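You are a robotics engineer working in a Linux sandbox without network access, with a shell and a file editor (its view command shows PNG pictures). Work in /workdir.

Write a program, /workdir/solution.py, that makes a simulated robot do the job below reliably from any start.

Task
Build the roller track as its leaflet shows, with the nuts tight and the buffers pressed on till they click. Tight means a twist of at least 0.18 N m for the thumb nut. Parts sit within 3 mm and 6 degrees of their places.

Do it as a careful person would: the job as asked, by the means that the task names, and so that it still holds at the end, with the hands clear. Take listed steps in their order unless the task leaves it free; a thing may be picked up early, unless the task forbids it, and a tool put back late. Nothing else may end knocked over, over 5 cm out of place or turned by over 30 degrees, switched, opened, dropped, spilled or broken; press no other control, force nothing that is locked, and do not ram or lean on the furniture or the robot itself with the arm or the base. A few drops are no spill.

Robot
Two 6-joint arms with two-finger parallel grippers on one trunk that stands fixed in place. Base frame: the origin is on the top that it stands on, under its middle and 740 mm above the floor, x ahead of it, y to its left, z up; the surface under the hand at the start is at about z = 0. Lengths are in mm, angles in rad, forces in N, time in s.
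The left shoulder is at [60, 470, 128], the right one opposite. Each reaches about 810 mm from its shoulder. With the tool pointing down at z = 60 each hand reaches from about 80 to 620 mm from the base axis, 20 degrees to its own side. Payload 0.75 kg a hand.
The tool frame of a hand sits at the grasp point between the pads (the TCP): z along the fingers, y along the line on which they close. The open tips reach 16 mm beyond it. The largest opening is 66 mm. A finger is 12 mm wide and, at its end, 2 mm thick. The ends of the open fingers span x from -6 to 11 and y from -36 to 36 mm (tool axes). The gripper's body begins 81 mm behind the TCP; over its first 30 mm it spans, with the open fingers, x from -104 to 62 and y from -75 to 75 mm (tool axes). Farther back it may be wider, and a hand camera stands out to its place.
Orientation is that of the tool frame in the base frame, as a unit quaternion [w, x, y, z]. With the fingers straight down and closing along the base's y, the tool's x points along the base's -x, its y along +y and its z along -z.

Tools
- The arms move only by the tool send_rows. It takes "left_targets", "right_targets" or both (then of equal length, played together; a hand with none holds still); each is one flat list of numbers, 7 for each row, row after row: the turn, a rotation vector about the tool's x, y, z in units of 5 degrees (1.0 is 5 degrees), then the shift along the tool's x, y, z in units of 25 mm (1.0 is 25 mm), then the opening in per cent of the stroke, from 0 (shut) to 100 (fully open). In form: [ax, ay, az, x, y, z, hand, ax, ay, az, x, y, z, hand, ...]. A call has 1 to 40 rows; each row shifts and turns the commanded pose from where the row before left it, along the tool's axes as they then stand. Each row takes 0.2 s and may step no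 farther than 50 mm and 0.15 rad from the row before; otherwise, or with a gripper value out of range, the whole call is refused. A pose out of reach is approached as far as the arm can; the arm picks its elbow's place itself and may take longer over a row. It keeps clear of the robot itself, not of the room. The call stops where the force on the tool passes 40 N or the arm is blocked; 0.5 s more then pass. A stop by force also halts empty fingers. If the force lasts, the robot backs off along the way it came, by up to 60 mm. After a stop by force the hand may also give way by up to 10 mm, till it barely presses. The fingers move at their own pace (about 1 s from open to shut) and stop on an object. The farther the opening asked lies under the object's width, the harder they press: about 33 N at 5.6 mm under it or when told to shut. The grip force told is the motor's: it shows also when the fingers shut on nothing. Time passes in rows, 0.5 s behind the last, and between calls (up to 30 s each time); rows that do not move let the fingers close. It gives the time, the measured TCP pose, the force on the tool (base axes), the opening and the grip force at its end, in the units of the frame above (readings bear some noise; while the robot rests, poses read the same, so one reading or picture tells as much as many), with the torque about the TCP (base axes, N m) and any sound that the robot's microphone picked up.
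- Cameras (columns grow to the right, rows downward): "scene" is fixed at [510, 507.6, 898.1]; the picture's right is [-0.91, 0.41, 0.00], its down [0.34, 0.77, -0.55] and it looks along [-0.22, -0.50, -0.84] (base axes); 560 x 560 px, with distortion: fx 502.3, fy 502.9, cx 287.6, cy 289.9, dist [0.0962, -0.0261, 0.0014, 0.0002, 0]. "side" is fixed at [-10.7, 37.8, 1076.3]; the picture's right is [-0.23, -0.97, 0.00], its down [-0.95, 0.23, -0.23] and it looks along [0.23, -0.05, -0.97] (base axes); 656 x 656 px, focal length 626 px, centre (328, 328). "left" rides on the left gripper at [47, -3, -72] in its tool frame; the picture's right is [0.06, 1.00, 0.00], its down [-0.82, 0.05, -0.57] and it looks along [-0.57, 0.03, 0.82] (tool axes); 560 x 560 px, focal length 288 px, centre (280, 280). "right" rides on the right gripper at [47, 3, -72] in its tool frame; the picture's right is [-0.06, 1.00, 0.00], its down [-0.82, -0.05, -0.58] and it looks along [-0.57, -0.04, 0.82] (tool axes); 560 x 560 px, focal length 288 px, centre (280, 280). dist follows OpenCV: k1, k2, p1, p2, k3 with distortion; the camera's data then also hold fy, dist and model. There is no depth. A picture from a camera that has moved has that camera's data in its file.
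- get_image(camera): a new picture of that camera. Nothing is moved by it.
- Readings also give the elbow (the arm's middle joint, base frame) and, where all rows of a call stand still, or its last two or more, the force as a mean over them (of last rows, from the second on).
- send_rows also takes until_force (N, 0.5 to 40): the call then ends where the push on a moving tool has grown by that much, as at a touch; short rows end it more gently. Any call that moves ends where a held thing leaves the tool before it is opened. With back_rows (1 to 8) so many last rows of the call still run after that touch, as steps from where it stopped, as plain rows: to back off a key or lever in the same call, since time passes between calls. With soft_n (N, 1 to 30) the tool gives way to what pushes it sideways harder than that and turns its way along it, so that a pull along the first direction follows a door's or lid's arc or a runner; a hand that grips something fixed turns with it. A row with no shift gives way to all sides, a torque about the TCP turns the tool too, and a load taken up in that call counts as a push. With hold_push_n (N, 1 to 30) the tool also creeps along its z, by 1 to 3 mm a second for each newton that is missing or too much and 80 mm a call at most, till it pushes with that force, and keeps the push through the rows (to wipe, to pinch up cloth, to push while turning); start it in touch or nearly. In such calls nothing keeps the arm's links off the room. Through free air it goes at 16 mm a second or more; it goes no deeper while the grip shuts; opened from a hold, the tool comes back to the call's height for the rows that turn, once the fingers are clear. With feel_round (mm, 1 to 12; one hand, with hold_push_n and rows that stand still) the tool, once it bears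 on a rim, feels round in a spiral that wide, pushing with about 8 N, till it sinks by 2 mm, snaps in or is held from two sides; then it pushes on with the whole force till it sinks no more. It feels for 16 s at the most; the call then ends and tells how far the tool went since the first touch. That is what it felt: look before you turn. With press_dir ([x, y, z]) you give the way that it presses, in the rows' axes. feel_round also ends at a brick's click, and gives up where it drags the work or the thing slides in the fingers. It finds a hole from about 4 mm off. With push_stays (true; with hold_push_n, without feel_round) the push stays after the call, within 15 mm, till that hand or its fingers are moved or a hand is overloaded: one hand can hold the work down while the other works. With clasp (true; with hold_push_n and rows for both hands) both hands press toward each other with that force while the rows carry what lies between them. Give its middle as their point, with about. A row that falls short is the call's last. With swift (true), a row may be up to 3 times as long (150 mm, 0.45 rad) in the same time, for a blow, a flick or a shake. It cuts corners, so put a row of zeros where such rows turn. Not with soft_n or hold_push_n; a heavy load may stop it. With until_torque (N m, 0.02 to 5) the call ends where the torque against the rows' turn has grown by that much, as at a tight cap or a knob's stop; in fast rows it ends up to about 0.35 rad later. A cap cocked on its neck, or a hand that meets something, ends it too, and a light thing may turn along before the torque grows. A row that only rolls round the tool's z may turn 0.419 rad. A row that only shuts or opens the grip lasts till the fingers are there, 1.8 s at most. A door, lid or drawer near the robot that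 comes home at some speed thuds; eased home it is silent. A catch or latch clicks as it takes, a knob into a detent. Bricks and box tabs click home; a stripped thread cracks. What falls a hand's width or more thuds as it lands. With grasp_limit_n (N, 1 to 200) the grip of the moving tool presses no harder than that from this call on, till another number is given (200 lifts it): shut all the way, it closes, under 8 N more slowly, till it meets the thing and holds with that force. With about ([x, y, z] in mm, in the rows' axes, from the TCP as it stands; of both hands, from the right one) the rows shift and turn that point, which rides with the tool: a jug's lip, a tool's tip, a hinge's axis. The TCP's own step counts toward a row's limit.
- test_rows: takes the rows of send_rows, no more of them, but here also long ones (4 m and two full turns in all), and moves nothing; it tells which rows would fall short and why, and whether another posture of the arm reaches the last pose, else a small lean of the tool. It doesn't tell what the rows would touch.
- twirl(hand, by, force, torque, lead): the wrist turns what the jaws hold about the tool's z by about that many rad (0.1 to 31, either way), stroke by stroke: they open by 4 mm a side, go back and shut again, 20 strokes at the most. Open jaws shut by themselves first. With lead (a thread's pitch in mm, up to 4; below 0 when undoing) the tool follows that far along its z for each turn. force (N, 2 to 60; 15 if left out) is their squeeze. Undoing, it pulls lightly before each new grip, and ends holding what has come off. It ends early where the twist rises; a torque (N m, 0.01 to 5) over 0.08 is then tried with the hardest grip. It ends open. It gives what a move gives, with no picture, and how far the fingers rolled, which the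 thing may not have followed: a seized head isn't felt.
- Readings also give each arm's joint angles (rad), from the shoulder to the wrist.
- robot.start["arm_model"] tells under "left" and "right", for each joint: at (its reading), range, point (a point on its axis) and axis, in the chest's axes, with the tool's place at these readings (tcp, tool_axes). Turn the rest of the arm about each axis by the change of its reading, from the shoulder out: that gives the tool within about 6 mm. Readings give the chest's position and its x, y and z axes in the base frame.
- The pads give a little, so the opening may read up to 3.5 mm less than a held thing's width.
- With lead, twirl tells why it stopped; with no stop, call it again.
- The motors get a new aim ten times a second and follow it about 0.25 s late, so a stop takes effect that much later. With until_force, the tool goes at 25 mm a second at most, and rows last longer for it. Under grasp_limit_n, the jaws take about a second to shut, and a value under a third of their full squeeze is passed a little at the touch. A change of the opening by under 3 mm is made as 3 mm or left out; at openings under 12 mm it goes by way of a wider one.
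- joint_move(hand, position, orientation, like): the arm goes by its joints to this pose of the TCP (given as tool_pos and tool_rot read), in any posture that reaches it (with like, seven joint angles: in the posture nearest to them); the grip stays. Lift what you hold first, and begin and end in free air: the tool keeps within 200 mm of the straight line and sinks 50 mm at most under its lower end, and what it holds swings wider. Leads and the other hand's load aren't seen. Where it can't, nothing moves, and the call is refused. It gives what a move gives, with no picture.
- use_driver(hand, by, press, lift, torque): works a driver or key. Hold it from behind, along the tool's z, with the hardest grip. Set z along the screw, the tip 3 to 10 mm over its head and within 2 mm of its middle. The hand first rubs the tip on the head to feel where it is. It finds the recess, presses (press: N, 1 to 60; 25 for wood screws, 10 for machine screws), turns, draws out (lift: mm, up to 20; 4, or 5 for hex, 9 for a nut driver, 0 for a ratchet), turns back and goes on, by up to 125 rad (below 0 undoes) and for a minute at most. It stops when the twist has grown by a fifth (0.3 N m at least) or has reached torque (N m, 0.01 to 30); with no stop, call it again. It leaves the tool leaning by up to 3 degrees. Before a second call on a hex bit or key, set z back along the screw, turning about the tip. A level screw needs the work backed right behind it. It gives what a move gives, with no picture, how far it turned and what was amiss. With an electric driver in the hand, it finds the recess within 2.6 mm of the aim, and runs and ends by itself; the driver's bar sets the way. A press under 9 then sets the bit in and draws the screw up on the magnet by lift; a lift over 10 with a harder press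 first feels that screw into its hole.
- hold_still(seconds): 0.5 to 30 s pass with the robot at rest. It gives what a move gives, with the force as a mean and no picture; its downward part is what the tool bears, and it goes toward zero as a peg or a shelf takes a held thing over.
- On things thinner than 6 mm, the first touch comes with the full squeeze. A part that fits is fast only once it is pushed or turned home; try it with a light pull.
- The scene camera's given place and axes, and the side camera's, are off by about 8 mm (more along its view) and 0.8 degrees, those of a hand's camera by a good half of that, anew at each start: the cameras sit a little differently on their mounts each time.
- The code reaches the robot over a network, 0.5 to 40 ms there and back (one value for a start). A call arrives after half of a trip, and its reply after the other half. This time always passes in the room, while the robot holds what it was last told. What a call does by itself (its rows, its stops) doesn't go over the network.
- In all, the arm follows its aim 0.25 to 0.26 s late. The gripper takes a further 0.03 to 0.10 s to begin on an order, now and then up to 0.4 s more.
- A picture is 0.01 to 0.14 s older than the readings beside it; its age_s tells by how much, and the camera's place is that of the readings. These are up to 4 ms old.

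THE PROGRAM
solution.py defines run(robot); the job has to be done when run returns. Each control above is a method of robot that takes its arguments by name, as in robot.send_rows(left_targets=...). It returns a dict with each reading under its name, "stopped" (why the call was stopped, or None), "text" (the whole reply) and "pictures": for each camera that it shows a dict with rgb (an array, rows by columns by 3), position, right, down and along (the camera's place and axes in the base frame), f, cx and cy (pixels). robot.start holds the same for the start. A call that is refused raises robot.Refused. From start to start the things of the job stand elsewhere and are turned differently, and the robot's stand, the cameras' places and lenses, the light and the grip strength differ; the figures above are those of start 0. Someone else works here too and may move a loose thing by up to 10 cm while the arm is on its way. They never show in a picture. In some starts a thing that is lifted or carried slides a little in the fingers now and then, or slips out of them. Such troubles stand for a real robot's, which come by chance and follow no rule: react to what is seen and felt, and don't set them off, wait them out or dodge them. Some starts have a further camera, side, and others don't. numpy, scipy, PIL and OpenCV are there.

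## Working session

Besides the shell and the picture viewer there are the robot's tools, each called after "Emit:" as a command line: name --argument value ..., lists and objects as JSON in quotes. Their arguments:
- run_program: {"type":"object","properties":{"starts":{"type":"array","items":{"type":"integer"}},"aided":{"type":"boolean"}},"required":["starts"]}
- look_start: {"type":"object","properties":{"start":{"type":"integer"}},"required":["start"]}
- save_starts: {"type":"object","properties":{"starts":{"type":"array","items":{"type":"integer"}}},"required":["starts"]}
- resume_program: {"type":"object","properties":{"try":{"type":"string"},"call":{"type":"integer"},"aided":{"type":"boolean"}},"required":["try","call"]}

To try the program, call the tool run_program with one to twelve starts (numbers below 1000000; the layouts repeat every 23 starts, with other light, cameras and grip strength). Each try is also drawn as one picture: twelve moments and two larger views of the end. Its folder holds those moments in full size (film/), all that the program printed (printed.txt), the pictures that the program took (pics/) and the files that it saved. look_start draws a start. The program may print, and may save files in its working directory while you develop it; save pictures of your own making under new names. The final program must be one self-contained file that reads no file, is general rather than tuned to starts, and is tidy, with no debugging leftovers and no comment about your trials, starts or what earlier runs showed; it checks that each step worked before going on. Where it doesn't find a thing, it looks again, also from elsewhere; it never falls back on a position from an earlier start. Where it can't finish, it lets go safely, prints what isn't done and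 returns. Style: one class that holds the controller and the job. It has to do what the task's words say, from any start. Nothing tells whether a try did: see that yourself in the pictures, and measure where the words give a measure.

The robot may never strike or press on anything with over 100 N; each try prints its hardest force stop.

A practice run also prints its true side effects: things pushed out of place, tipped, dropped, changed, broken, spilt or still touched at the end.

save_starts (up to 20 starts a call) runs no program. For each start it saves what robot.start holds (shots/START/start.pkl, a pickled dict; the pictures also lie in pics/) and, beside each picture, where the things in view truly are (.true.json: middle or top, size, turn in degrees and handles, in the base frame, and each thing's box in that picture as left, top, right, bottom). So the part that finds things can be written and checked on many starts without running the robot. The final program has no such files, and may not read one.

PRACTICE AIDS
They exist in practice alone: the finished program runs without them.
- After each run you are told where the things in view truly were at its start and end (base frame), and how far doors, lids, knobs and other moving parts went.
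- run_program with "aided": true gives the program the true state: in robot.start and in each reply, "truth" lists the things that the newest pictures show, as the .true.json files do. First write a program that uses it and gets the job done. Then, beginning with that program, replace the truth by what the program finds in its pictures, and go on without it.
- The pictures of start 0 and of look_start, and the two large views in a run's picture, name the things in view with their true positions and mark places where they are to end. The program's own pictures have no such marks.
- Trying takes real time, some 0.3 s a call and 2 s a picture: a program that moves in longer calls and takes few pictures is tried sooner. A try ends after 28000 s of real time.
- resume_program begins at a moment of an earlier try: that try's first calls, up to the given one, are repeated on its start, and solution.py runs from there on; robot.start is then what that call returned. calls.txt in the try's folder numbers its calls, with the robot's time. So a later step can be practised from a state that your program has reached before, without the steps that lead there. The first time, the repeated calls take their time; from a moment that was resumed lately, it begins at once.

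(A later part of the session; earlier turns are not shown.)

```bash
cd /workdir/dev; cat src/4_motion.py
```

```text
# ------------------------------------------------------------------------------------------------------- the job

class TrackBuilder:
    """Drives both arms and does the job. A step that goes wrong raises RuntimeError and is tried anew."""

    def __init__(self, robot):
        self.robot, self.reading = robot, robot.start
        self.arms = {hand: Record(aim=self.joints(hand), slack=np.zeros(6), gap=STROKE, load=None, wood=None,
                                  mount=CAMERA[hand], mount_doubt=np.diag([4, 4, 4, 0.015, 0.015, 0.015]) ** 2)
                     for hand in SIDE}
        self.errors, self.mishaps = np.zeros(39), (RuntimeError, robot.Refused)
        self.frame, self.parts, self.clicked = None, [], False
        self.attempt, self.failures, self.frame_lost = None, [], False
        self.fixtures = {"robot": (ROBOT, np.eye(4)), "walls": (walls(-585, 690), np.eye(4)),
                         "leaflet": (solid(boxes=[((0, -400, 0), (4, 250, 305))]), shift(500, 0, 0) @ LEAFLET_LEAN),
                         "unseen": (solid(boxes=[((-100, -800, 0), (800, 800, 128))]), np.eye(4))}
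        self.adopt(self.errors)

    # ---- where the arms are

    def joints(self, hand):
        """The joint angles as read, made finer with the pose that is read beside them."""
        joints = np.delete(self.reading[hand + "_joint angles"], 2)
        pose, weights = forward(hand, joints), np.repeat([1 / 0.15, 1 / 0.0012], 3)
        read = Rotation.from_quat(np.roll(self.reading[hand + "_tool_rot"], -1))
        miss = np.r_[self.reading[hand + "_tool_pos"] - pose[:3, 3],
                     (read * Rotation.from_matrix(pose[:3, :3].T)).as_rotvec()]
        effect = jacobian(hand, joints) * weights[:, None]
        return joints + np.linalg.solve(effect.T @ effect + np.eye(6) / 0.0007 ** 2, effect.T @ (miss * weights))

    def model(self, hand, errors):
        """An arm's joint offsets, its camera's pose on the tool and the error of its stand."""
        own, foot = errors[:36].reshape(2, 18)[int(hand == "right")], shift(SHOULDER[hand] - 48 * Z)
        return own[:6], twist(own[6:12]) @ self.arms[hand].mount, foot @ twist(own[12:]) @ inv(foot)

    def adopt(self, errors):
        self.errors = errors
        for hand, arm in self.arms.items():
            arm.offsets, arm.camera, arm.stand = self.model(hand, errors)

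    def tool(self, hand, joints=None):
        """Where the tool truly is, now or at these joint readings."""
        arm = self.arms[hand]
        return arm.stand @ forward(hand, (self.joints(hand) if joints is None else joints) + arm.offsets)

    def posture(self, hand, pose):
        """The joint readings at which the tool truly has this pose."""
        return inverse(hand, inv(self.arms[hand].stand) @ pose) - self.arms[hand].offsets

    def room(self, hand, pose):
        """How far a pose is within reach, as an angle; below zero it is out of reach or too near the arm's foot."""
        joints = self.posture(hand, pose)
        body = pose[:3, 3] - 100 * pose[:3, 2] - SHOULDER[hand]
        out = norm(body[:2])
        foot = 166 + 22 * abs(pose[:2, 1] @ body[:2]) / out - 0.3 * max(body[2] + 10, 0)
        return min(joint_room(joints), joint_room(joints + self.arms[hand].offsets) + 0.05, (out - foot) / 100)

    # ---- what is in the way

    def things(self, *without):
        """Shapes and poses of all that stands on the table."""
        lying = [part for part in self.parts
                 if part.hand is None and not part.lost and all(part is not other for other in without)]
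        return ([(FRAME, self.frame)] * (self.frame is not None) + list(self.fixtures.values())
                + [(part.kind.shape, self.place(part)) for part in lying]
                + [part.holder for part in self.parts if part.holder])

    def place(self, part):
        if part.hand:
            return self.tool(part.hand) @ part.grip
        return part.pose if part.seat is None else self.frame @ part.seat

    def put(self, part, pose):
        """Note where a part lies; one that lies on the frame goes where the frame goes."""
        local = inv(self.frame) @ pose
        riding = (abs(local[:2, 3]) < (168, 87)).all() and local[2, 3] > 30
        part.pose, part.seat, part.hand = pose, local if riding else None, None

    def body(self, hand, joints, gap, load=None):
        """Balls that cover the gripper, the forearm and a load, in the base frame."""
        balls = gripper_balls(round(gap))
        if load is not None:
            balls = np.r_[balls, carried(load.grip, load.kind.balls)]
        pose, _, points = chain(hand, joints + self.arms[hand].offsets)
        forearm = np.c_[np.linspace(points[3], points[2], 6)[1:], [42, 42, 42, 55, 76]]
        return np.r_[carried(self.arms[hand].stand @ pose, balls), forearm]

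    def gauge(self, hand, gap, load=None, without=(), berth=0.):
        """A function that tells how far a posture keeps from the table, the things on it and the other arm."""
        things = [(shape, inv(pose)) for shape, pose in self.things(*without)]
        other = self.body(OTHER[hand], self.joints(OTHER[hand]), self.reading[OTHER[hand] + "_grip_width"])

        def clearance(joints):
            balls = self.body(hand, joints, gap, load)
            elbow = chain(hand, joints)[2][2]
            upper_arm = np.c_[np.linspace(SHOULDER[hand], elbow, 6)[:4], [50] * 4]
            gaps = [balls[:, 2]] + [distance(shape, apply(back, balls[:, :3])) for shape, back in things]
            return min((np.min(gaps, 0) - balls[:, 3]).min(), apart(balls[:-5], upper_arm), apart(balls, other) - berth)

        return clearance

    # ---- moving

    def call(self, control, **arguments):
        self.reading = getattr(self.robot, control)(**arguments)
        self.clicked = self.clicked or any("heard" in line and ("snap" in line or "click" in line)
                                           for line in self.reading["text"].splitlines())
        return self.reading["stopped"]

    def send(self, hand, aims, gap=None, rest=0, **options):
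        """Aim the joints at these angles, a row for each, then rest for some rows.

        Tells whether a twist that was asked for ended the call. Any other stop is a mishap.
        """
        arm = self.arms[hand]
        arm.gap = arm.gap if gap is None else min(gap, STROKE)
        aims = [arm.aim, *aims]
        poses = [forward(hand, aim) for aim in aims]
        steps = [untwist(inv(one) @ two) for one, two in zip(poses, poses[1:])] + [np.zeros(6)] * rest
        rows = np.round([[*step[3:] / (5 * DEG), *step[:3] / 25, arm.gap / STROKE * 100] for step in steps], 7)
        for change in np.diff(aims, axis=0):
            arm.slack = np.clip(arm.slack + change / PLAY, -1, 1)
        arm.aim = aims[-1]
        for piece in np.array_split(rows, -(-len(rows) // 40)):
            stopped = self.call("send_rows", **{hand + "_targets": piece.ravel().tolist()}, **options)
            if stopped or "out of reach" in self.reading["text"]:
                arm.aim, arm.slack = self.joints(hand), np.zeros(6)
                if "until_torque" in options and "torque grew" in self.reading["text"]:
                    return True
                raise RuntimeError(f"the {hand} arm was stopped: {stopped or 'out of reach'}")
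        return False

    def roll(self, hand, angle, step=0.4, **options):
        """Turn the tool about its own axis by the last joint alone; clockwise is positive when it points down."""
        aim = self.arms[hand].aim
        aims = np.linspace(aim, aim + SIDE[hand] * angle * LAST_JOINT, int(abs(angle) / step) + 2)
        return self.send(hand, aims[1:], **options)

    def feel(self, hand):
        """Press down lightly and feel round in a small spiral, till what the hand holds sinks."""
        self.ease(hand)
        self.call("send_rows", **{hand + "_targets": [0] * 7}, hold_push_n=6, feel_round=2,
                  press_dir=(-forward(hand, self.joints(hand))[2, :3]).tolist())
        self.arms[hand].slack = np.zeros(6)
        self.rebase(hand)

    def rebase(self, hand):
        """In free air the aim leads the joints by their friction alone; this keeps errors from adding up."""
        arm = self.arms[hand]
        arm.aim = self.joints(hand) + SAG + arm.slack * PLAY

    def ease(self, hand):
        """Take off the push with which the arm bears on something."""
        arm, now = self.arms[hand], self.joints(hand)
        lag = np.clip(arm.aim - now, SAG - PLAY, SAG + PLAY)
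        if abs(arm.aim - now - lag).max() > 0.003:
            self.send(hand, np.linspace(arm.aim, now + lag, 3)[1:])
            arm.slack = (lag - SAG) / PLAY

    def line(self, hand, start, end, step=10.):
        """Postures along the straight way between two poses, without the first."""
        way = untwist(inv(start) @ end)
        count = int(max(norm(way[:3]), 250 * norm(way[3:])) / step) + 1
        return [self.posture(hand, between(start, end, k / count)) for k in range(1, count + 1)]

    def move(self, hand, target, point=PAD, step=15.):
        """Take a point of the tool precisely to its place at a pose nearby.

        Each joint is led by the lag that friction gives it. Where a joint would have to turn back by a hair,
        which it does unevenly, it stays and the others make up for it.
        """
        arm, now = self.arms[hand], self.joints(hand)
        path = np.array(self.line(hand, self.tool(hand), target, step))
        need, options = path[-1] - now, []
        effect = jacobian(hand, now, point) * np.array([1, 1, 0.35, 60, 60, 70])[:, None]
        for free in grid(*[(1, 0)] * 6):
            change = free * np.linalg.lstsq(effect * free, effect @ need, rcond=1e-4)[0]
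            lead = free * (np.sign(change) - arm.slack) * PLAY * 0.8
            options.append((norm(effect @ (change - need)) ** 2 + norm(0.22 * effect * lead) ** 2, change, lead))
        _, change, lead = min(options, key=lambda option: option[0])
        aims = np.clip(arm.aim - now, SAG - PLAY - 0.012, SAG + PLAY + 0.012) + lead + [now, *(path + change - need)]
        self.send(hand, [*aims[1:-1], 0.25 * aims[-2] + 0.75 * aims[-1], aims[-1]] if abs(need).max() > 0.015
                  else aims[-1:])
        turned = self.joints(hand) - now
        arm.slack = np.where((abs(turned) > 0.001) & (turned * change > 0), np.sign(turned), arm.slack)

    def settle(self, hand, target, point=PAD, within=0.45, span=20.):
        """Move till a point of the tool, and what reaches a span beyond it, is within so many mm over its place,
        or till the tool bears on something. Gives the rest of the way."""
        for _ in range(8):
            self.move(hand, target, point)
            error = target @ inv(self.tool(hand))
            miss = apply(target, point) - apply(self.tool(hand), point)
            there = norm([*miss[:2], span * error[1, 0]]) < within and -within - 1 < miss[2] < within + 2.5
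            if there or self.reading[hand + "_contact_force"][2] > 12:
                break
        return miss

    def route(self, hand, target, gap, load):
        """Legs of postures that lead to a pose clear of everything, with a wide margin if that can be had."""
        gauge = self.gauge(hand, gap, load)
        clearance = functools.lru_cache(None)(lambda joints: gauge(np.array(joints)))

        def exits(joints):
            pose, ways = self.tool(hand, joints), [[[joints]]]
            for lift in (20, 45, 80, 120):
                for end in (shift(Z * lift) @ pose, pose @ shift(Z * -lift))[:1 + (load is None)]:
                    leg = [joints, *self.line(hand, pose, end)]
                    if min(map(joint_room, leg)) > -0.03:
                        ways.append([leg])
            return ways + [[*way, sweep(way[0][-1], way[0][-1] + share * (np.r_[joints[0], high, joints[5]] - way[0][-1]))]
                           for way in ways[:3] for high, share in ((RAISED, 0.3), (RAISED, 0.6), (RAISED, 1), (TUCKED, 1))]

        def clear(path, first, last):
            index = 0
            while index < len(path):
                spare = clearance(tuple(path[index])) - min(margin, first + margin / 7 * index - 2.5,
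                                                            last + margin / 7 * (len(path) - 1 - index) - 2.5)
                if spare < 0:
                    return False
                index += 1 + int(spare / 15)
            return True

        start, goal = self.joints(hand), self.posture(hand, target)
        first, last = gauge(start), gauge(goal)
        for margin in (15, 9, 4):
            outs = [way for way in exits(start) if clear(np.vstack(way), first, np.inf)]
            ins = [way for way in exits(goal) if clear(np.vstack(way), last, np.inf)]
            routes = [[*out, sweep(out[-1][-1], back[-1][-1]), *[leg[::-1] for leg in back[::-1]]]
                      for out in outs for back in ins]
            for legs in sorted(routes, key=lambda legs: sum(map(len, legs))):
                if clear(np.vstack(legs), first, last):
                    return legs
        raise RuntimeError(f"the {hand} arm has no clear way")

    def travel(self, hand, target, gap=None):
        """Go to a pose by a way that is clear."""
        arm = self.arms[hand]
        width = arm.load.kind.width if arm.load else max(arm.gap, gap or 0)
        legs = self.route(hand, target, width, arm.load)
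        self.ease(hand)
        self.send(hand, [legs[0][0] + HIGH, *(aim + HIGH for leg in legs for aim in paced(hand, leg))], gap)
        self.rebase(hand)

    def park(self, hand):
        resting = np.r_[0.15, RAISED, 0]
        if abs(self.joints(hand) - resting).max() > 0.1:
            self.travel(hand, self.tool(hand, resting))
```

```bash
cd /workdir/runs; ls 027_start92; sed -n 310,322p 027_start92/calls.txt | cut -c1-600; cat ../dev/harness.py
```

```text
calls.txt
ck
film.png
log.txt
printed.txt
solution.py
v
310 552.2 s send_rows
311 552.4 s get_image
312 555.5 s send_rows
313 557.0 s send_rows
314 558.5 s send_rows
315 560.1 s send_rows
316 561.9 s send_rows
317 563.0 s send_rows
318 565.0 s send_rows
319 566.7 s send_rows
320 581.6 s send_rows
321 588.0 s send_rows
322 588.2 s get_image
"""Development wrapper: logs, overlays, checkpoints."""
import pickle,time,os,sys,traceback,glob
import numpy as np, cv2
import main
from main import *
np.set_printoptions(linewidth=200,suppress=True,precision=2)
LOG=open('log.txt','w',buffering=1)
def log(*a): print(*a,file=LOG)
def six(T): return (untwist(T)*[1,1,1,57.3,57.3,57.3]).round(1)
class Proxy:
    def __init__(s,r): s.r=r;s.n=0;s.start=r.start;s.Refused=r.Refused;s.last=None;s.truth=r.start.get('truth');s.t0=time.time()
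    def __getattr__(s,name):
        f=getattr(s.r,name)
        def g(**k):
            s.n+=1;o=f(**k)
            if name=='get_image': s.last=o['pictures'][k['camera']];s.truth=o.get('truth')
            else:
                extra=[l for l in o['text'].split('\n') if l and not l.startswith(('left_','right_','time:','chest','left joints allow','right joints allow','stops so far','stopped in'))]
                if extra or o.get('stopped'): log(f'  [{s.n}] {name}',{a:b for a,b in k.items() if 'targets' not in a},'STOPPED' if o.get('stopped') else '',o.get('stopped') or '',extra)
            return o
        return g
def draw(view,items,rgb,k=1):
    im=np.clip(cv2.resize(rgb[:,:,::-1],None,fx=k,fy=k,interpolation=cv2.INTER_CUBIC)*1.3,0,255).astype(np.uint8)
    for j,(s,T,others) in enumerate(items):
        e=visible_edges(view,s,T,others);t=e.normals[:,::-1]*[1,-1]
        for a,b in zip((e.pixels+.5)*k-.5,t): cv2.line(im,tuple(np.rint((a-b*1.2)*16).astype(int)),tuple(np.rint((a+b*1.2)*16).astype(int)),[(0,0,255),(0,255,0),(255,0,255),(255,255,0)][j%4],1,cv2.LINE_AA,4)
    return im
class Dev(TrackBuilder):
    def state(s):
        d={k:v for k,v in s.__dict__.items() if k not in('robot','mishaps')};d['reading']={k:v for k,v in s.reading.items() if k not in('pictures','truth')}
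        d['fixtures']={k:(next((n for n in('TRAY','LEAFLET','ROBOT') if getattr(main,n) is sh),sh),p) for k,(sh,p) in s.fixtures.items()}
        memo={}
        def light(p):
            if id(p) not in memo: memo[id(p)]=Record(**{**p.__dict__,'kind':None,'holder':p.holder and p.holder[1].tolist()})
            return memo[id(p)]
        d['parts']=[light(p) for p in s.parts];d['arms']={h:Record(**{**a.__dict__,'load':a.load and light(a.load)}) for h,a in s.arms.items()}
        return d
    def restore(s,d):
        s.__dict__.update(d);s.fixtures={k:(getattr(main,sh) if isinstance(sh,str) else sh,p) for k,(sh,p) in s.fixtures.items()}
        for sh,_ in s.fixtures.values(): sh.__dict__.setdefault('fillet',None)
        for p in s.parts: p.__dict__.update({**dict(lost=False,mishaps=0,evidence=0.),**p.__dict__});p.kind=KINDS[p.name];p.holder=p.holder and (HOLDERS[p.name],np.array(p.holder))
    def checkpoint(s,tag=''):
        os.makedirs('ck',exist_ok=True);pickle.dump(s.state(),open(f'ck/{s.robot.n}.pkl','wb'));log(f'== checkpoint {s.robot.n} t={s.reading["time"]} real={time.time()-s.robot.t0:.0f} cpu={time.process_time():.0f}',tag)
    def look(s,hand,masked=True):
        v=super().look(hand,masked);v.n=s.robot.n;os.makedirs('v',exist_ok=True);p=s.robot.last
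        pickle.dump(dict(png=cv2.imencode('.jpg',p['rgb'],[cv2.IMWRITE_JPEG_QUALITY,98,cv2.IMWRITE_JPEG_SAMPLING_FACTOR,cv2.IMWRITE_JPEG_SAMPLING_FACTOR_444])[1],f=p['f'],cx=p['cx'],cy=p['cy'],hand=hand,joints=v.joints,pose=v.pose,gap=s.reading[hand+'_grip_width'] if masked else None,state=s.state(),truth=s.robot.truth),open(f'v/{v.n}.pkl','wb'))
        return v
    def _n(s): return f'[{s.robot.n}]' if hasattr(s,'robot') else ''
    def sense_frame(s,view):
        a=s.frame;f=super().sense_frame(view);log(f'    {s._n()} frame {f.score:.2f}/{f.count} d',six(inv(a)@s.frame));return f
    def sense_grip(s,view,part):
        a=part.grip;f=super().sense_grip(view,part);log(f'    {s._n()} grip{"" if view.hand==part.hand else "W"} {f.score:.2f}/{f.count} d',six(part.grip@inv(a)),'w',s.reading[part.hand+'_grip_width'],'in frame',(inv(s.frame)@s.place(part))[:3,3].round(1));return f
    def fit_part(s,view,name,pose,sigmas,without=None):
        f=super().fit_part(view,name,pose,sigmas,without)
        if without is not None: log(f'    {s._n()} part {f.score:.2f}/{f.count} {f.good} d',six(inv(facing(pose)@inv(pose)@f.pose@inv(facing(pose)))@np.eye(4))*-1)
        return f
    def settle(s,hand,target,point=PAD,within=.45,span=20):
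        n=s.robot.n;m=super().settle(hand,target,point,within,span);log(f'    {s._n()} settle {s.robot.n-n}x miss',m.round(1),'rot',six(inv(s.tool(hand))@target)[3:],'F',s.reading[hand+'_contact_force']);return m
    def recover(s,part):
        log('  !! mishap',s._n(),traceback.format_exc(limit=0).strip(),[f'{f.name}:{f.lineno}' for f in traceback.extract_tb(sys.exc_info()[2]) if 'main.py' in f.filename]);super().recover(part)
    def press_on(s,part,spot):
        r=super().press_on(part,spot);log(f'    {s._n()} press',r,'F',s.reading[part.hand+'_contact_force'],'h',round(s.height(part,spot),1));return r
    def push_home(s,part,spot):
        h=part.hand;r=super().push_home(part,spot);log(f'    {s._n()} home',r,'F',s.reading[h+'_contact_force'],'h',round(s.height(part,spot),1));return r
    def lower(s,part,spot,height):
        r=super().lower(part,spot,height);log(f'    {s._n()} lower',r,'F',s.reading[part.hand+'_contact_force'],'h',round(s.height(part,spot),1));return r
    def roll_room(s,hand,part):
        r=super().roll_room(hand,part);log(f'    {s._n()} roll room',np.round(r,1));return r
    def roll(s,hand,angle,step=.4,**k):
        r=super().roll(hand,angle,step,**k)
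        if k: log(f'    {s._n()} roll {angle:.2f}',r,'twist %.2f lag %.3f'%(-forward(hand,s.joints(hand))[:3,2]@s.reading[hand+'_wrist_torque'],SIDE[hand]*(s.arms[hand].aim-s.joints(hand))[5]),'w',s.reading[hand+'_grip_width'],'nut z',[round(float(s.place(p)[2,3]),1) for p in s.parts if p.name=='thumb nut' and not p.done and s.place(p)[2,3]>60])
        return r
    def mount(s,name,seat):
        if name==getattr(s,'stop',None): raise LookupError('stop')
        try: super().mount(name,seat)
        except Exception: log(traceback.format_exc());raise
    def post_witness(s,hand,part,pose):
        super().post_witness(hand,part,pose);c=inv(pose)@s.tool(hand)@s.arms[hand].camera;log(f'    {s._n()} witness at',c[:3,3].round())
    def finish(s):
        log('FINISH',traceback.format_exc() if sys.exc_info()[0] else '',[p.name for p in s.parts if not p.done]);super().finish()
    def sits(s,part,seat,above,aside):
        r=super().sits(part,seat,above,aside)
        if r or norm((s.frame@seat-s.place(part))[:3,3])<40: log(f'    {s._n()} SITS {part.name}',r,(inv(s.frame@seat)@s.place(part))[:3,3].round(1))
        return r
    def plan(s,part,seat):
        s.checkpoint(part.name);p=super().plan(part,seat);log(f'  plan {part.name} at {s.place(part)[:3,3].round()} {p.stance.hand} cost {p.cost:.1f} tilt {np.arccos(-p.stance.grip[2,2]*.99999)/DEG:.0f}','direct' if p.spot.seat is seat else f'via {s.spot_pose(p.spot)[:3,3].round()}');return p
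def load_view(run,n,b=None):
    d=pickle.load(open(f'/workdir/runs/{run}/v/{n}.pkl','rb'));rgb=cv2.imdecode(d['png'],1)
    own=b is None
    if own: b=Dev.__new__(Dev);b.restore(d['state'])
    v=make_view(dict(rgb=rgb,f=d['f'],cx=d['cx'],cy=d['cy']),b.arms[d['hand']].camera,d['gap'],getattr(b.arms[d['hand']],'wood',None));v.rgb=rgb;v.hand=d['hand'];v.joints=d['joints'];v.n=n;v.truth=d['truth']
    v.pose=b.tool(v.hand,v.joints)@b.arms[v.hand].camera
    return v,b
def load_ck(run,n):
    b=Dev.__new__(Dev);b.restore(pickle.load(open(f'/workdir/runs/{run}/ck/{n}.pkl','rb')));return b
def compare(b,truth):
    out=[]
    for t in truth:
        c=[b.frame[:3,3]+38*Z] if t['name']=='track frame' else [b.place(p)[:3,3] for p in b.parts if p.name in t['name']]
        d=min((x-t['centre'] for x in c),key=norm,default=None);out.append(f"{t['name'].split()[-1]}{d.round(1) if d is not None else None}")
    return ' '.join(out)
```

```bash
cd /workdir/dev; cat src/6_planning.py; cat src/5_finding.py
```

```text
    # ---- planning

    def spot_pose(self, spot):
        return spot.pose if spot.seat is None else self.frame @ spot.seat

    def stance(self, hand, part, pose, grip):
        """The best tool pose for holding a part by a grip at a pose, with its cost; None if there is none."""
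        kind, options, best = part.kind, [], None
        plumb = part.name == "thumb nut" and pose[2, 3] > 70
        cants = RAIL_CANTS if part.name == "rail" and part.hand is None and pose[2, 3] < 20 else (0,)
        for same, cant in itertools.product(kind.alike, cants):
            tool = pose @ turn(X * cant * DEG) @ same @ inv(grip)
            lean = np.arccos(max(-tool[2, 2], -1) * 0.999999)
            if lean < (5 if plumb else 62) * DEG and self.room(hand, tool) > 0.02:
                room = min(self.room(hand, each) for each in (tool, shift(Z * kind.lift) @ tool, tool @ STANDOFF))
                if room > 0.02:
                    failed = sum(offset(tool, other.tool) < 12 for other in self.failures if other.hand == hand)
                    joints = self.posture(hand, tool)
                    rolled, folded = plumb * max(SIDE[hand] * joints[5] + 0.5, 0), max(joints[2] - 2.5, 0)
                    options.append(((lean / 0.6) ** 2 + 0.08 / room + 1.5 * failed + 0.4 * rolled + 8 * folded
                                    + abs(cant) / 12, tool))
        clearance = options and self.gauge(hand, kind.width + kind.play, without=(part,), berth=-np.inf)
        for cost, tool in sorted(options, key=lambda option: option[0]):
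            if best and cost > best.cost - 0.2:
                break
            spare = clearance(self.posture(hand, tool))
            if spare > 0.5:
                spare = min(spare, *(clearance(self.posture(hand, each)) - extra for each, extra in (
                    (tool @ shift(Z * -15), 0), (tool @ STANDOFF, 3), (shift(Z * kind.lift) @ tool, 2))))
            if spare > 0.5 and (best is None or cost + 2 / spare < best.cost):
                best = Record(hand=hand, grip=grip, tool=tool, cost=cost + 2 / spare)
        return best

    def stances(self, part, pose, choices):
        """For those of the choices of hand and grip that serve at a pose, the stance."""
        found = {key: self.stance(key[0], part, pose, grip) for key, grip in choices.items()}
        return {key: stance for key, stance in found.items() if stance}

    def best_stance(self, part, pose):
        found = self.stances(part, pose, {(hand, number): grip for hand in SIDE
                                          for number, (grip, _) in enumerate(grips(part.name))})
        if not found:
            raise RuntimeError(f"the {part.name} can't be reached")
        return min(found.values(), key=lambda stance: stance.cost)

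    def free_spots(self, part, count=8):
        """Roomy places on the table, those that both arms reach first."""
        points = grid(range(90, 460, 15), range(-330, 200, 15), [15])
        free = np.min([distance(shape, apply(inv(pose), points)) for shape, pose in self.things(part)], 0)
        reach = cdist(points, list(SHOULDER.values())).max(1)
        merit, spots = np.minimum(free, 70) - 0.5 * (reach - 560).clip(0), []
        for point in points[free > 30][np.argsort(-merit[free > 30])]:
            if len(spots) < count and all(norm(point - other) > 50 for other in spots):
                spots.append(point)
        return [point * (1, 1, 0) for point in spots]

    def stopovers(self, part, takers):
        """Places where a part can change hands or grips: a free slot, a spot on the table, or in the air."""
        if "roller" in part.name:
            taken = [self.place(other)[:3, 3] for other in self.parts]
            return [Record(seat=slot, air=False) for slot in SLOTS
                    if norm(taken - (self.frame @ slot)[:3, 3], axis=1).min() > 25]
        if part.name in HOLDERS:
            return [Record(seat=None, pose=shift(x, y, 190) @ ACROSS, air=True) for x, y in ((300, 0), (360, 0), (300, -80))]
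        lying, height = part.kind.rests[0][:2]
        poses = [shift(point + Z * height) @ turn(Z * (self.heading(hand, point) + 180) * DEG) @ lying
                 for point in self.free_spots(part) for hand in takers]
        if part.hand:
            poses += [part.pose] + [shift(Z * 6) @ pose for pose in poses]
        return [Record(seat=None, pose=pose, air=False) for pose in poses
                if pose[2, 3] < 30 and self.fits_there(part.kind, pose)]

    def plan(self, part, seat):
        """How to take a part (stance), where to bring it next (spot) and, in the air, who takes it there (taker)."""
        kind = part.kind
        choices = {(hand, number): grip for hand in SIDE for number, (grip, _) in enumerate(grips(part.name))}
        extra = {key: grips(part.name)[key[1]][1] for key in choices}
        if part.hand:
            starts = {(part.hand, -1): Record(hand=part.hand, grip=part.grip, cost=0)}
            choices[part.hand, -1], extra[part.hand, -1] = part.grip, 0
        else:
            starts = self.stances(part, self.place(part), choices)
        ends = self.stances(part, self.frame @ seat, choices)
        plans = [Record(stance=starts[key], spot=Record(seat=seat, air=False), cost=starts[key].cost + end.cost + extra[key])
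                 for key, end in ends.items() if key in starts]
        for spot in self.stopovers(part, {hand for hand, _ in ends}) if starts and ends else ():
            least = min(start.cost for start in starts.values()) + min(end.cost for end in ends.values()) + STOPOVER
            if any(plan.cost < least + (plan.spot.seat is not seat) * 2.5 for plan in plans):
                break
            there = self.stances(part, self.spot_pose(spot), {key: choices[key] for key in {*starts, *ends}})
            for first, second in itertools.product(starts.keys() & there.keys(), ends.keys() & there.keys()):
                pair = there[first], there[second]
                if not spot.air or first[0] != second[0] and 3 < apart(*(
                        self.body(one.hand, self.posture(one.hand, one.tool), kind.width + kind.play) for one in pair)):
                    plans.append(Record(stance=starts[first], spot=spot, giver=pair[0], taker=pair[1], cost=(
                        starts[first].cost + pair[0].cost + pair[1].cost + ends[second].cost + extra[first]
                        + extra[second] + STOPOVER)))
        if not plans:
            part.lost = part.hand is None
            raise RuntimeError(f"no way to bring the {part.name} to its place")
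        return min(plans, key=lambda plan: plan.cost)
    # ---- calibration

    def look(self, hand, masked=True):
        arm = self.arms[hand]
        picture = self.robot.get_image(camera=hand)["pictures"][hand]
        view = make_view(picture, arm.camera, self.reading[hand + "_grip_width"] if masked else None, arm.wood)
        view.hand, view.joints = hand, self.joints(hand)
        view.pose = self.tool(hand) @ arm.camera
        return view

    def find_mount(self, hand):
        """Find the camera's place on the hand from the fingers' edges at two openings."""
        arm = self.arms[hand]
        pose, doubt = inv(arm.mount), arm.mount_doubt
        for gap in (STROKE, 30):
            self.send(hand, [], gap, rest=1)
            view, outline = self.look(hand, masked=False), finger_outline(self.reading[hand + "_grip_width"])
            fit = locate(view, outline, pose, doubt, tries=3000)
            fit = refine(view, outline, pose, doubt, fit.pose, rounds=((2, 0.6), (2, 0.5)))
            if fit.score > 0.7:
                pose, doubt = fit.pose, inv(inv(doubt) + 2 * fit.information)
        arm.mount, arm.mount_doubt = inv(pose), doubt + np.diag([0.1, 0.05, 0.15, 5e-4, 5e-4, 5e-4]) ** 2
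        self.adopt(self.errors)
        self.send(hand, [], STROKE, rest=1)

    def expect(self, view, frame):
        """The frame's pose in a view by the present errors, and how it changes with each of them."""
        def predict(errors):
            offsets, camera, stand = self.model(view.hand, errors)
            return (inv(stand @ forward(view.hand, view.joints + offsets) @ camera)
                    @ frame @ twist([*errors[36:38], 0, 0, 0, errors[38]]))

        pose = predict(self.errors)
        return pose, np.transpose([untwist(inv(pose) @ predict(self.errors + 1e-4 * one)) / 1e-4 for one in np.eye(39)])

    def adjust(self, views, frame):
        """Fit both arms' errors and the frame's place to all views of it. Gives their covariance."""
        prior = np.diag(([0.02, 0.015, 0.015, 0.06, 0.025, 0.06] + [1] * 6 + [1.5] * 3 + [0.007] * 3) * 2
                        + [25, 25, 0.1]) ** 2
        prior[6:12, 6:12], prior[24:30, 24:30] = self.arms["left"].mount_doubt, self.arms["right"].mount_doubt
        for settled in (False, False, True):
            information, pull = inv(prior), -inv(prior) @ self.errors
            for view in views:
                pose, effect = self.expect(view, frame)
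                miss = untwist(inv(pose) @ view.fit.pose)
                weight = inv(inv(view.fit.information + 1e-6 * np.eye(6)) + spread([0.15] * 3 + [6e-4] * 3, inv(pose)))
                weight /= max(1, settled * miss @ weight @ miss / 15)
                information += effect.T @ weight @ effect
                pull += effect.T @ weight @ miss
            self.adopt(self.errors + np.linalg.solve(information, pull))
        self.frame = frame @ twist([*self.errors[36:38], 0, 0, 0, self.errors[38]])
        return inv(information)

    def vantage(self, hand, point, yaw, pitch, roll, away):
        """A pose from which the camera sees a point, as near to the asked one as the arm reaches safely."""
        clearance = self.gauge(hand, STROKE, berth=35)
        home = (np.array([250, -300 * SIDE[hand], 0]) - point) * (1, 1, 0)
        changes = grid(range(0, 300, 15), range(0, 40, 8), range(0, 80, 20), range(-150, 151, 50))
        for back, less, rise, swing in changes[np.argsort(abs(changes) @ (1, 3, 1.5, 2), kind="stable")]:
            pose = turn(Z * (yaw + swing) * DEG) @ turn(Y * (pitch - less) * DEG) @ turn(X * roll * DEG) @ DOWN
            pose = shift(point + home / norm(home) * back + Z * rise) @ pose @ shift(0.42 * away, 0, -0.9 * away)
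            if self.room(hand, pose) > 0.02 and clearance(self.posture(hand, pose)) > 10:
                return pose
        raise RuntimeError(f"the {hand} arm can't get a view")

    def heading(self, hand, point):
        return np.arctan2(*(point - SHOULDER[hand])[1::-1]) / DEG

    def spot_frame(self, view, error):
        """Search a whole view for the frame; error is how far off the camera's pose may be, in mm."""
        fits = []
        for guess in frame_guesses(view):
            pose = inv(view.pose) @ guess
            doubt = spread([8, 8, 0.1, 1e-3, 1e-3, 0.04], np.eye(4)) + spread([error] * 3 + [error / 170] * 3, inv(pose))
            fits.append(locate(view, FRAME, pose, doubt, tries=3000))
        return max((fit for fit in fits if fit.score > 0.72 and fit.count > 150), key=lambda fit: fit.score, default=None)

    def find_frame(self, hands, error):
        for hand, point, yaw in itertools.product(hands, ((230, -40), (200, 60), (260, -140)), (0, 40)):
            self.park(OTHER[hand])
            self.travel(hand, self.vantage(hand, np.r_[point, 40], yaw * SIDE[hand], 25, 0, 210), STROKE)
            view = self.look(hand)
            fit = self.spot_frame(view, error)
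            if fit:
                return upright(view.pose @ fit.pose)
        raise RuntimeError("the frame can't be found")

    def calibrate(self):
        """Learn each arm's true geometry from eight views of the frame. Gives the views, or None if they disagree."""
        frame = self.find_frame(("right", "left"), 5)
        views, self.errors[36:] = [], 0
        doubt = self.adjust(views, frame)
        for hand in ("right", "left"):
            self.park(OTHER[hand])
            side, middle = SIDE[hand], self.frame[:3, 3] + 40 * Z
            out = self.heading(hand, middle) * side
            for yaw, pitch, roll, away, beyond in (
                    (0, 30, 0, 200, -30), (-20, 5, 15, 130, -40), (10, 20, 25, 130, 40), (out - 60, 20, 10, 150, -70),
                    (out, 25, 0, 190, 0), (out, 0, 0, 130, -20), (out + 50, 10, -15, 140, -50),
                    (out + 50, 20, 25, 130, 30)):
                self.travel(hand, self.vantage(hand, middle + Y * beyond * side, yaw * side, pitch, roll * side, away))
                self.send(hand, [], rest=1)
                view = self.look(hand)
                pose, effect = self.expect(view, frame)
                fit = locate(view, FRAME, pose, 1.5 * effect @ doubt @ effect.T + np.diag([0.3] * 3 + [1e-3] * 3) ** 2,
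                             tries=3000)
                view.fit = refine(view, FRAME, fit.pose, 100 * np.eye(6), fit.pose, rounds=((3, 1), (2, 0.6)))
                if view.fit.score > 0.72:
                    views.append(view)
                    doubt = self.adjust(views, frame)
            if sum(view.hand == hand for view in views) < 6:
                return None
        for view in views:
            view.pose = self.tool(view.hand, view.joints) @ self.arms[view.hand].camera
        for hand, arm in self.arms.items():
            arm.wood = np.median([view.wood for view in views if view.hand == hand], 0)
        return views

    # ---- finding the parts

    def assembly(self):
        """The frame with what is fitted to it, as one shape. A roller's ends tell nothing, as it slides lengthwise."""
        return joined([(FRAME, np.eye(4))] + [(ROLLER_SIDES if "roller" in part.name else part.kind.shape, part.seat)
                                              for part in self.parts if part.done])

    def blockers(self, view, without=None, loose=False):
        """Shapes that may hide something in a view, posed in the camera's axes: all, or all but the assembly."""
        things = [(grown(part.kind.shape, 2.5 if part.hand else 0), self.place(part)) for part in self.parts
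                  if part is not without and not part.lost and not (loose and part.done)]
        if not loose:
            things += [(FRAME, self.frame)] + [part.holder for part in self.parts if part.holder]
        return [(shape, inv(view.pose) @ pose) for shape, pose in things]

    def fit_part(self, view, name, pose, sigmas, without=None):
        """Fit a part near a pose that is known to these deviations along and about the base's axes."""
        kind, others = KINDS[name], self.blockers(view, without)
        if name in HOLDERS and not (without and without.holder) and pose[2, 3] < kind.rests[0][1] + 3:
            others.append((HOLDERS[name], inv(view.pose) @ pose))
        fit = (relocate if without else locate)(view, kind.shape, inv(view.pose) @ pose,
                                                spread(sigmas, inv(facing(pose))), others)
        share = 0.3 if without and fit.score > 0.72 else 0.7
        least = 0.55 if without and name in HOLDERS else 0.62        # a flat part's inner edges hardly show
        fit.good = (fit.score > least and fit.count >= 24 and (fit.ends > 0.45 or kind.shape.high[0] < 50)
                    and colour_share(view, kind, fit.pose, others) > share)
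        fit.evidence = hole_evidence(view, fit.pose, others) if name == "buffer" else 0.
        fit.range, fit.pose = norm(fit.pose[:3, 3]), view.pose @ fit.pose
        return fit

    def weigh(self, part, fits):
        """Add up what fits tell about a buffer's two ends, and turn it round if they speak for that."""
        part.evidence += sum(fit.evidence * (fit.pose[:3, 2] @ part.pose[:3, 2]) for fit in fits)
        if part.evidence < 0:
            part.evidence = -part.evidence
            self.put(part, part.pose @ END_OVER)

    def fits_there(self, kind, pose, without=None):
        """Whether a part could be at a pose without running into what is known."""
        balls = apply(pose, kind.balls[:, :3])
        return all((distance(shape, apply(inv(at), balls)) - kind.balls[:, 3]).min() > -5
                   for shape, at in self.things(without) if shape is not TRAY and (without is None or not without.holder
                                                                                   or shape is not without.holder[0]))

    def sightings(self, view, name, rests, without=None):
        """All good fits in a view of a kind of part that lies in one of these ways, and isn't something else."""
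        kind, fits = KINDS[name], []
        for lying, height, size, heights in rests:
            for spot in blobs(from_above(view, kind.colour, heights)[0], size):
                pose = shift(Z * height) @ spot @ lying
                if self.on_table(pose[:3, 3]) and self.fits_there(kind, pose, without):
                    swing = np.clip(3 / size[0], 0.02, 0.1) if size[0] > size[1] else 1e-3
                    fits.append(self.fit_part(view, name, pose, [3, 3, 0.6, 0.004, 0.004, swing], without))
        return [fit for fit in fits if fit.good]

    def on_table(self, point):
        shape, pose = self.fixtures["leaflet"]
        local = apply(inv(pose), point)
        return point[0] > -40 and point[1] < 420 and not (local[0] > -5 and abs(local[1]) < 215 and shape is LEAFLET)

    def find_leaflet(self, views):
        """Fit the leaflet's board, starting from where its white foot meets the table."""
        fits = []
        for view in views:
            white = from_above(view, "white", (0,))[0] & (MAP[..., 0] > 470) & (MAP[..., 0] < 620)
            white = cv2.morphologyEx(white.astype(np.uint8), cv2.MORPH_OPEN, np.ones((9, 2), np.uint8)) > 0
            white &= abs(MAP[..., 1] + 90) < 300
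            rows = np.flatnonzero(white.any(1))
            if len(rows) > 60:
                foot = MAP[rows, white[rows].argmax(1)]
                for y in (foot[:, 1].min() + 215, foot[:, 1].max() - 215):
                    pose = shift(np.percentile(foot[:, 0], 30), y, 0) @ LEAFLET_LEAN
                    fit = locate(view, LEAFLET, inv(view.pose) @ pose,
                                 spread([5, 10, 0.5, 0.003, 0.01, 0.04], inv(facing(pose))), self.blockers(view),
                                 tries=1500)
                    fits.append((fit.score * min(fit.count, 80) * (fit.score > 0.6), view.pose @ fit.pose))
        merit, pose = max(fits, key=lambda entry: entry[0], default=(0, None))
        if merit > 25:
            self.fixtures["leaflet"] = LEAFLET, pose

    def find_walls(self, views):
        """The walls to the right and ahead stand where the table's wood is last seen."""
        wood, covered = np.sum([from_above(view, "wood", (0,)) for view in views], 0)
        right = MAP[:, 0, 1][wood[:, 150:].sum(1) > 0.4 * covered[:, 150:].sum(1) + 20].min(initial=-585)
        ahead = MAP[0, :, 0][wood[:220].sum(0) > 0.4 * covered[:220].sum(0) + 10].max(initial=690)
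        self.fixtures["walls"] = walls(right, ahead), np.eye(4)

    def glance(self, point, yaw=0, pitch=18, away=215):
        """A view from well above of the table round a point, by the hand that is nearer or is carrying something."""
        point = np.r_[point[:2], 0]
        hand = min(SIDE, key=lambda hand: (self.arms[hand].load is None, norm(point - SHOULDER[hand])))
        self.park(OTHER[hand])
        self.travel(hand, self.vantage(hand, point, self.heading(hand, point) + yaw, pitch, 0, away),
                    None if self.arms[hand].load else STROKE)
        return self.look(hand)

    def glances(self, wishes):
        """Glance after glance, leaving out those that the arm can't get to."""
        for wish in wishes:
            with contextlib.suppress(*self.mishaps):
                yield self.glance(*wish)

    def take_stock(self, views):
        """List the parts that these views show. Tells whether they are all there."""
        self.parts = []
        self.fixtures.pop("tray", None)
        unseen = self.fixtures.pop("unseen")
        for name in sorted(KINDS, key=lambda name: -KINDS[name].rests[0][2][0]):
            fits = [fit for view in views for fit in self.sightings(view, name, KINDS[name].rests)]
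            for _ in range(KINDS[name].count):
                if fits:
                    groups = [[fit for fit in fits if norm(fit.pose[:, 3] - one.pose[:, 3]) < 14] for one in fits]
                    group = max(groups, key=lambda group: sum(fit.score - 0.5 for fit in group))
                    best = max(group, key=lambda fit: fit.score * min(fit.count, 60) ** 0.3 / fit.range ** 0.2)
                    part = new_part(name, best.pose)
                    self.weigh(part, group)
                    self.parts.append(part)
                    fits = [fit for fit in fits if distance(KINDS[name].shape,
                                                            apply(inv(best.pose), fit.pose[None, :3, 3]))[0] > 4]
        racked = [part.pose for part in self.parts if "roller" in part.name and part.pose[2, 3] > 18]
        if racked:
            self.fixtures["tray"] = TRAY, shift(*np.mean(racked, 0)[:2, 3], 0) @ facing(upright(racked[0]))
        self.fixtures["unseen"] = unseen
        return len(self.parts) == sum(kind.count for kind in KINDS.values())

    def survey(self, views):
        """Look over the table till all parts are found, from other sides where some are missing."""
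        for yaw in (0, 60, -60):
            views += self.glances((point, yaw) for point in LOOKOUTS)
            self.find_leaflet(views)
            self.find_walls(views)
            if self.take_stock(views):
                break
        del self.fixtures["unseen"]

    def search(self, part):
        """Look for a part that isn't where it was: first there, then all over the table."""
        last = self.place(part)[:2, 3]
        points = sorted(LOOKOUTS, key=lambda point: norm(point - last))
        for view in self.glances([(last, 0), (last, 50), *((point, yaw) for yaw in (0, -50) for point in points)]):
            fits = self.sightings(view, part.name, part.kind.rests + part.kind.falls, part)
            fits.append(self.fit_part(view, part.name, self.place(part), [2, 2, 2, 0.03, 0.03, 0.03], part))
            best = max((fit for fit in fits if fit.good), key=lambda fit: fit.score, default=None)
            if best:
                part.lost, part.evidence = False, 0.
                self.put(part, best.pose)
                self.weigh(part, [best])
                if part.holder and abs(best.pose[2, 3] - part.holder[1][2, 3]) < 4:
                    part.holder = part.holder[0], best.pose
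                return
        raise LookupError(f"the {part.name} can't be found")

    def find_hole(self, part):
        """Look at a buffer from several sides, till it is plain which end has the hole."""
        point = part.pose[:3, 3]
        ahead = point - min(SHOULDER.values(), key=lambda shoulder: norm(point - shoulder))
        along = (np.arctan2(*part.pose[1::-1, 2]) - np.arctan2(*ahead[1::-1])) / DEG
        yaws = sorted((along + np.array([0, 180, 30, 210, -30, 150]) + 180) % 360 - 180, key=abs)
        for view in self.glances((point, yaw, -8, 150) for yaw in yaws[::2] + yaws[1::2] if part.evidence < 0.7):
            if in_sight(view, apply(inv(view.pose) @ part.pose, part.kind.skin), self.blockers(view, part)).all():
                self.sense_part(view, part)

    def search_frame(self):
        """Look for the frame from above, all round where it was."""
        for view in self.glances((self.frame[:2, 3], yaw) for yaw in (0, 50, -50)):
            steps = sorted(grid(*[range(-100, 101, 25)] * 2, [0]), key=norm)
            guesses = [upright(self.frame) @ shift(step) for step in steps]
            for guess in (guesses[0], *frame_guesses(view), *guesses[1:]):
                pose = inv(view.pose) @ guess
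                doubt = spread([10, 10, 0.1, 2e-4, 2e-4, 0.08], np.eye(4)) + spread([0.6] * 3 + [0.003] * 3, inv(pose))
                fit = locate(view, self.assembly(), pose, doubt, self.blockers(view, loose=True), tries=3000)
                if fit.score > 0.72 and fit.count > 100:
                    self.frame, self.frame_lost = view.pose @ fit.pose, False
                    return
        raise LookupError("the frame can't be found")
```

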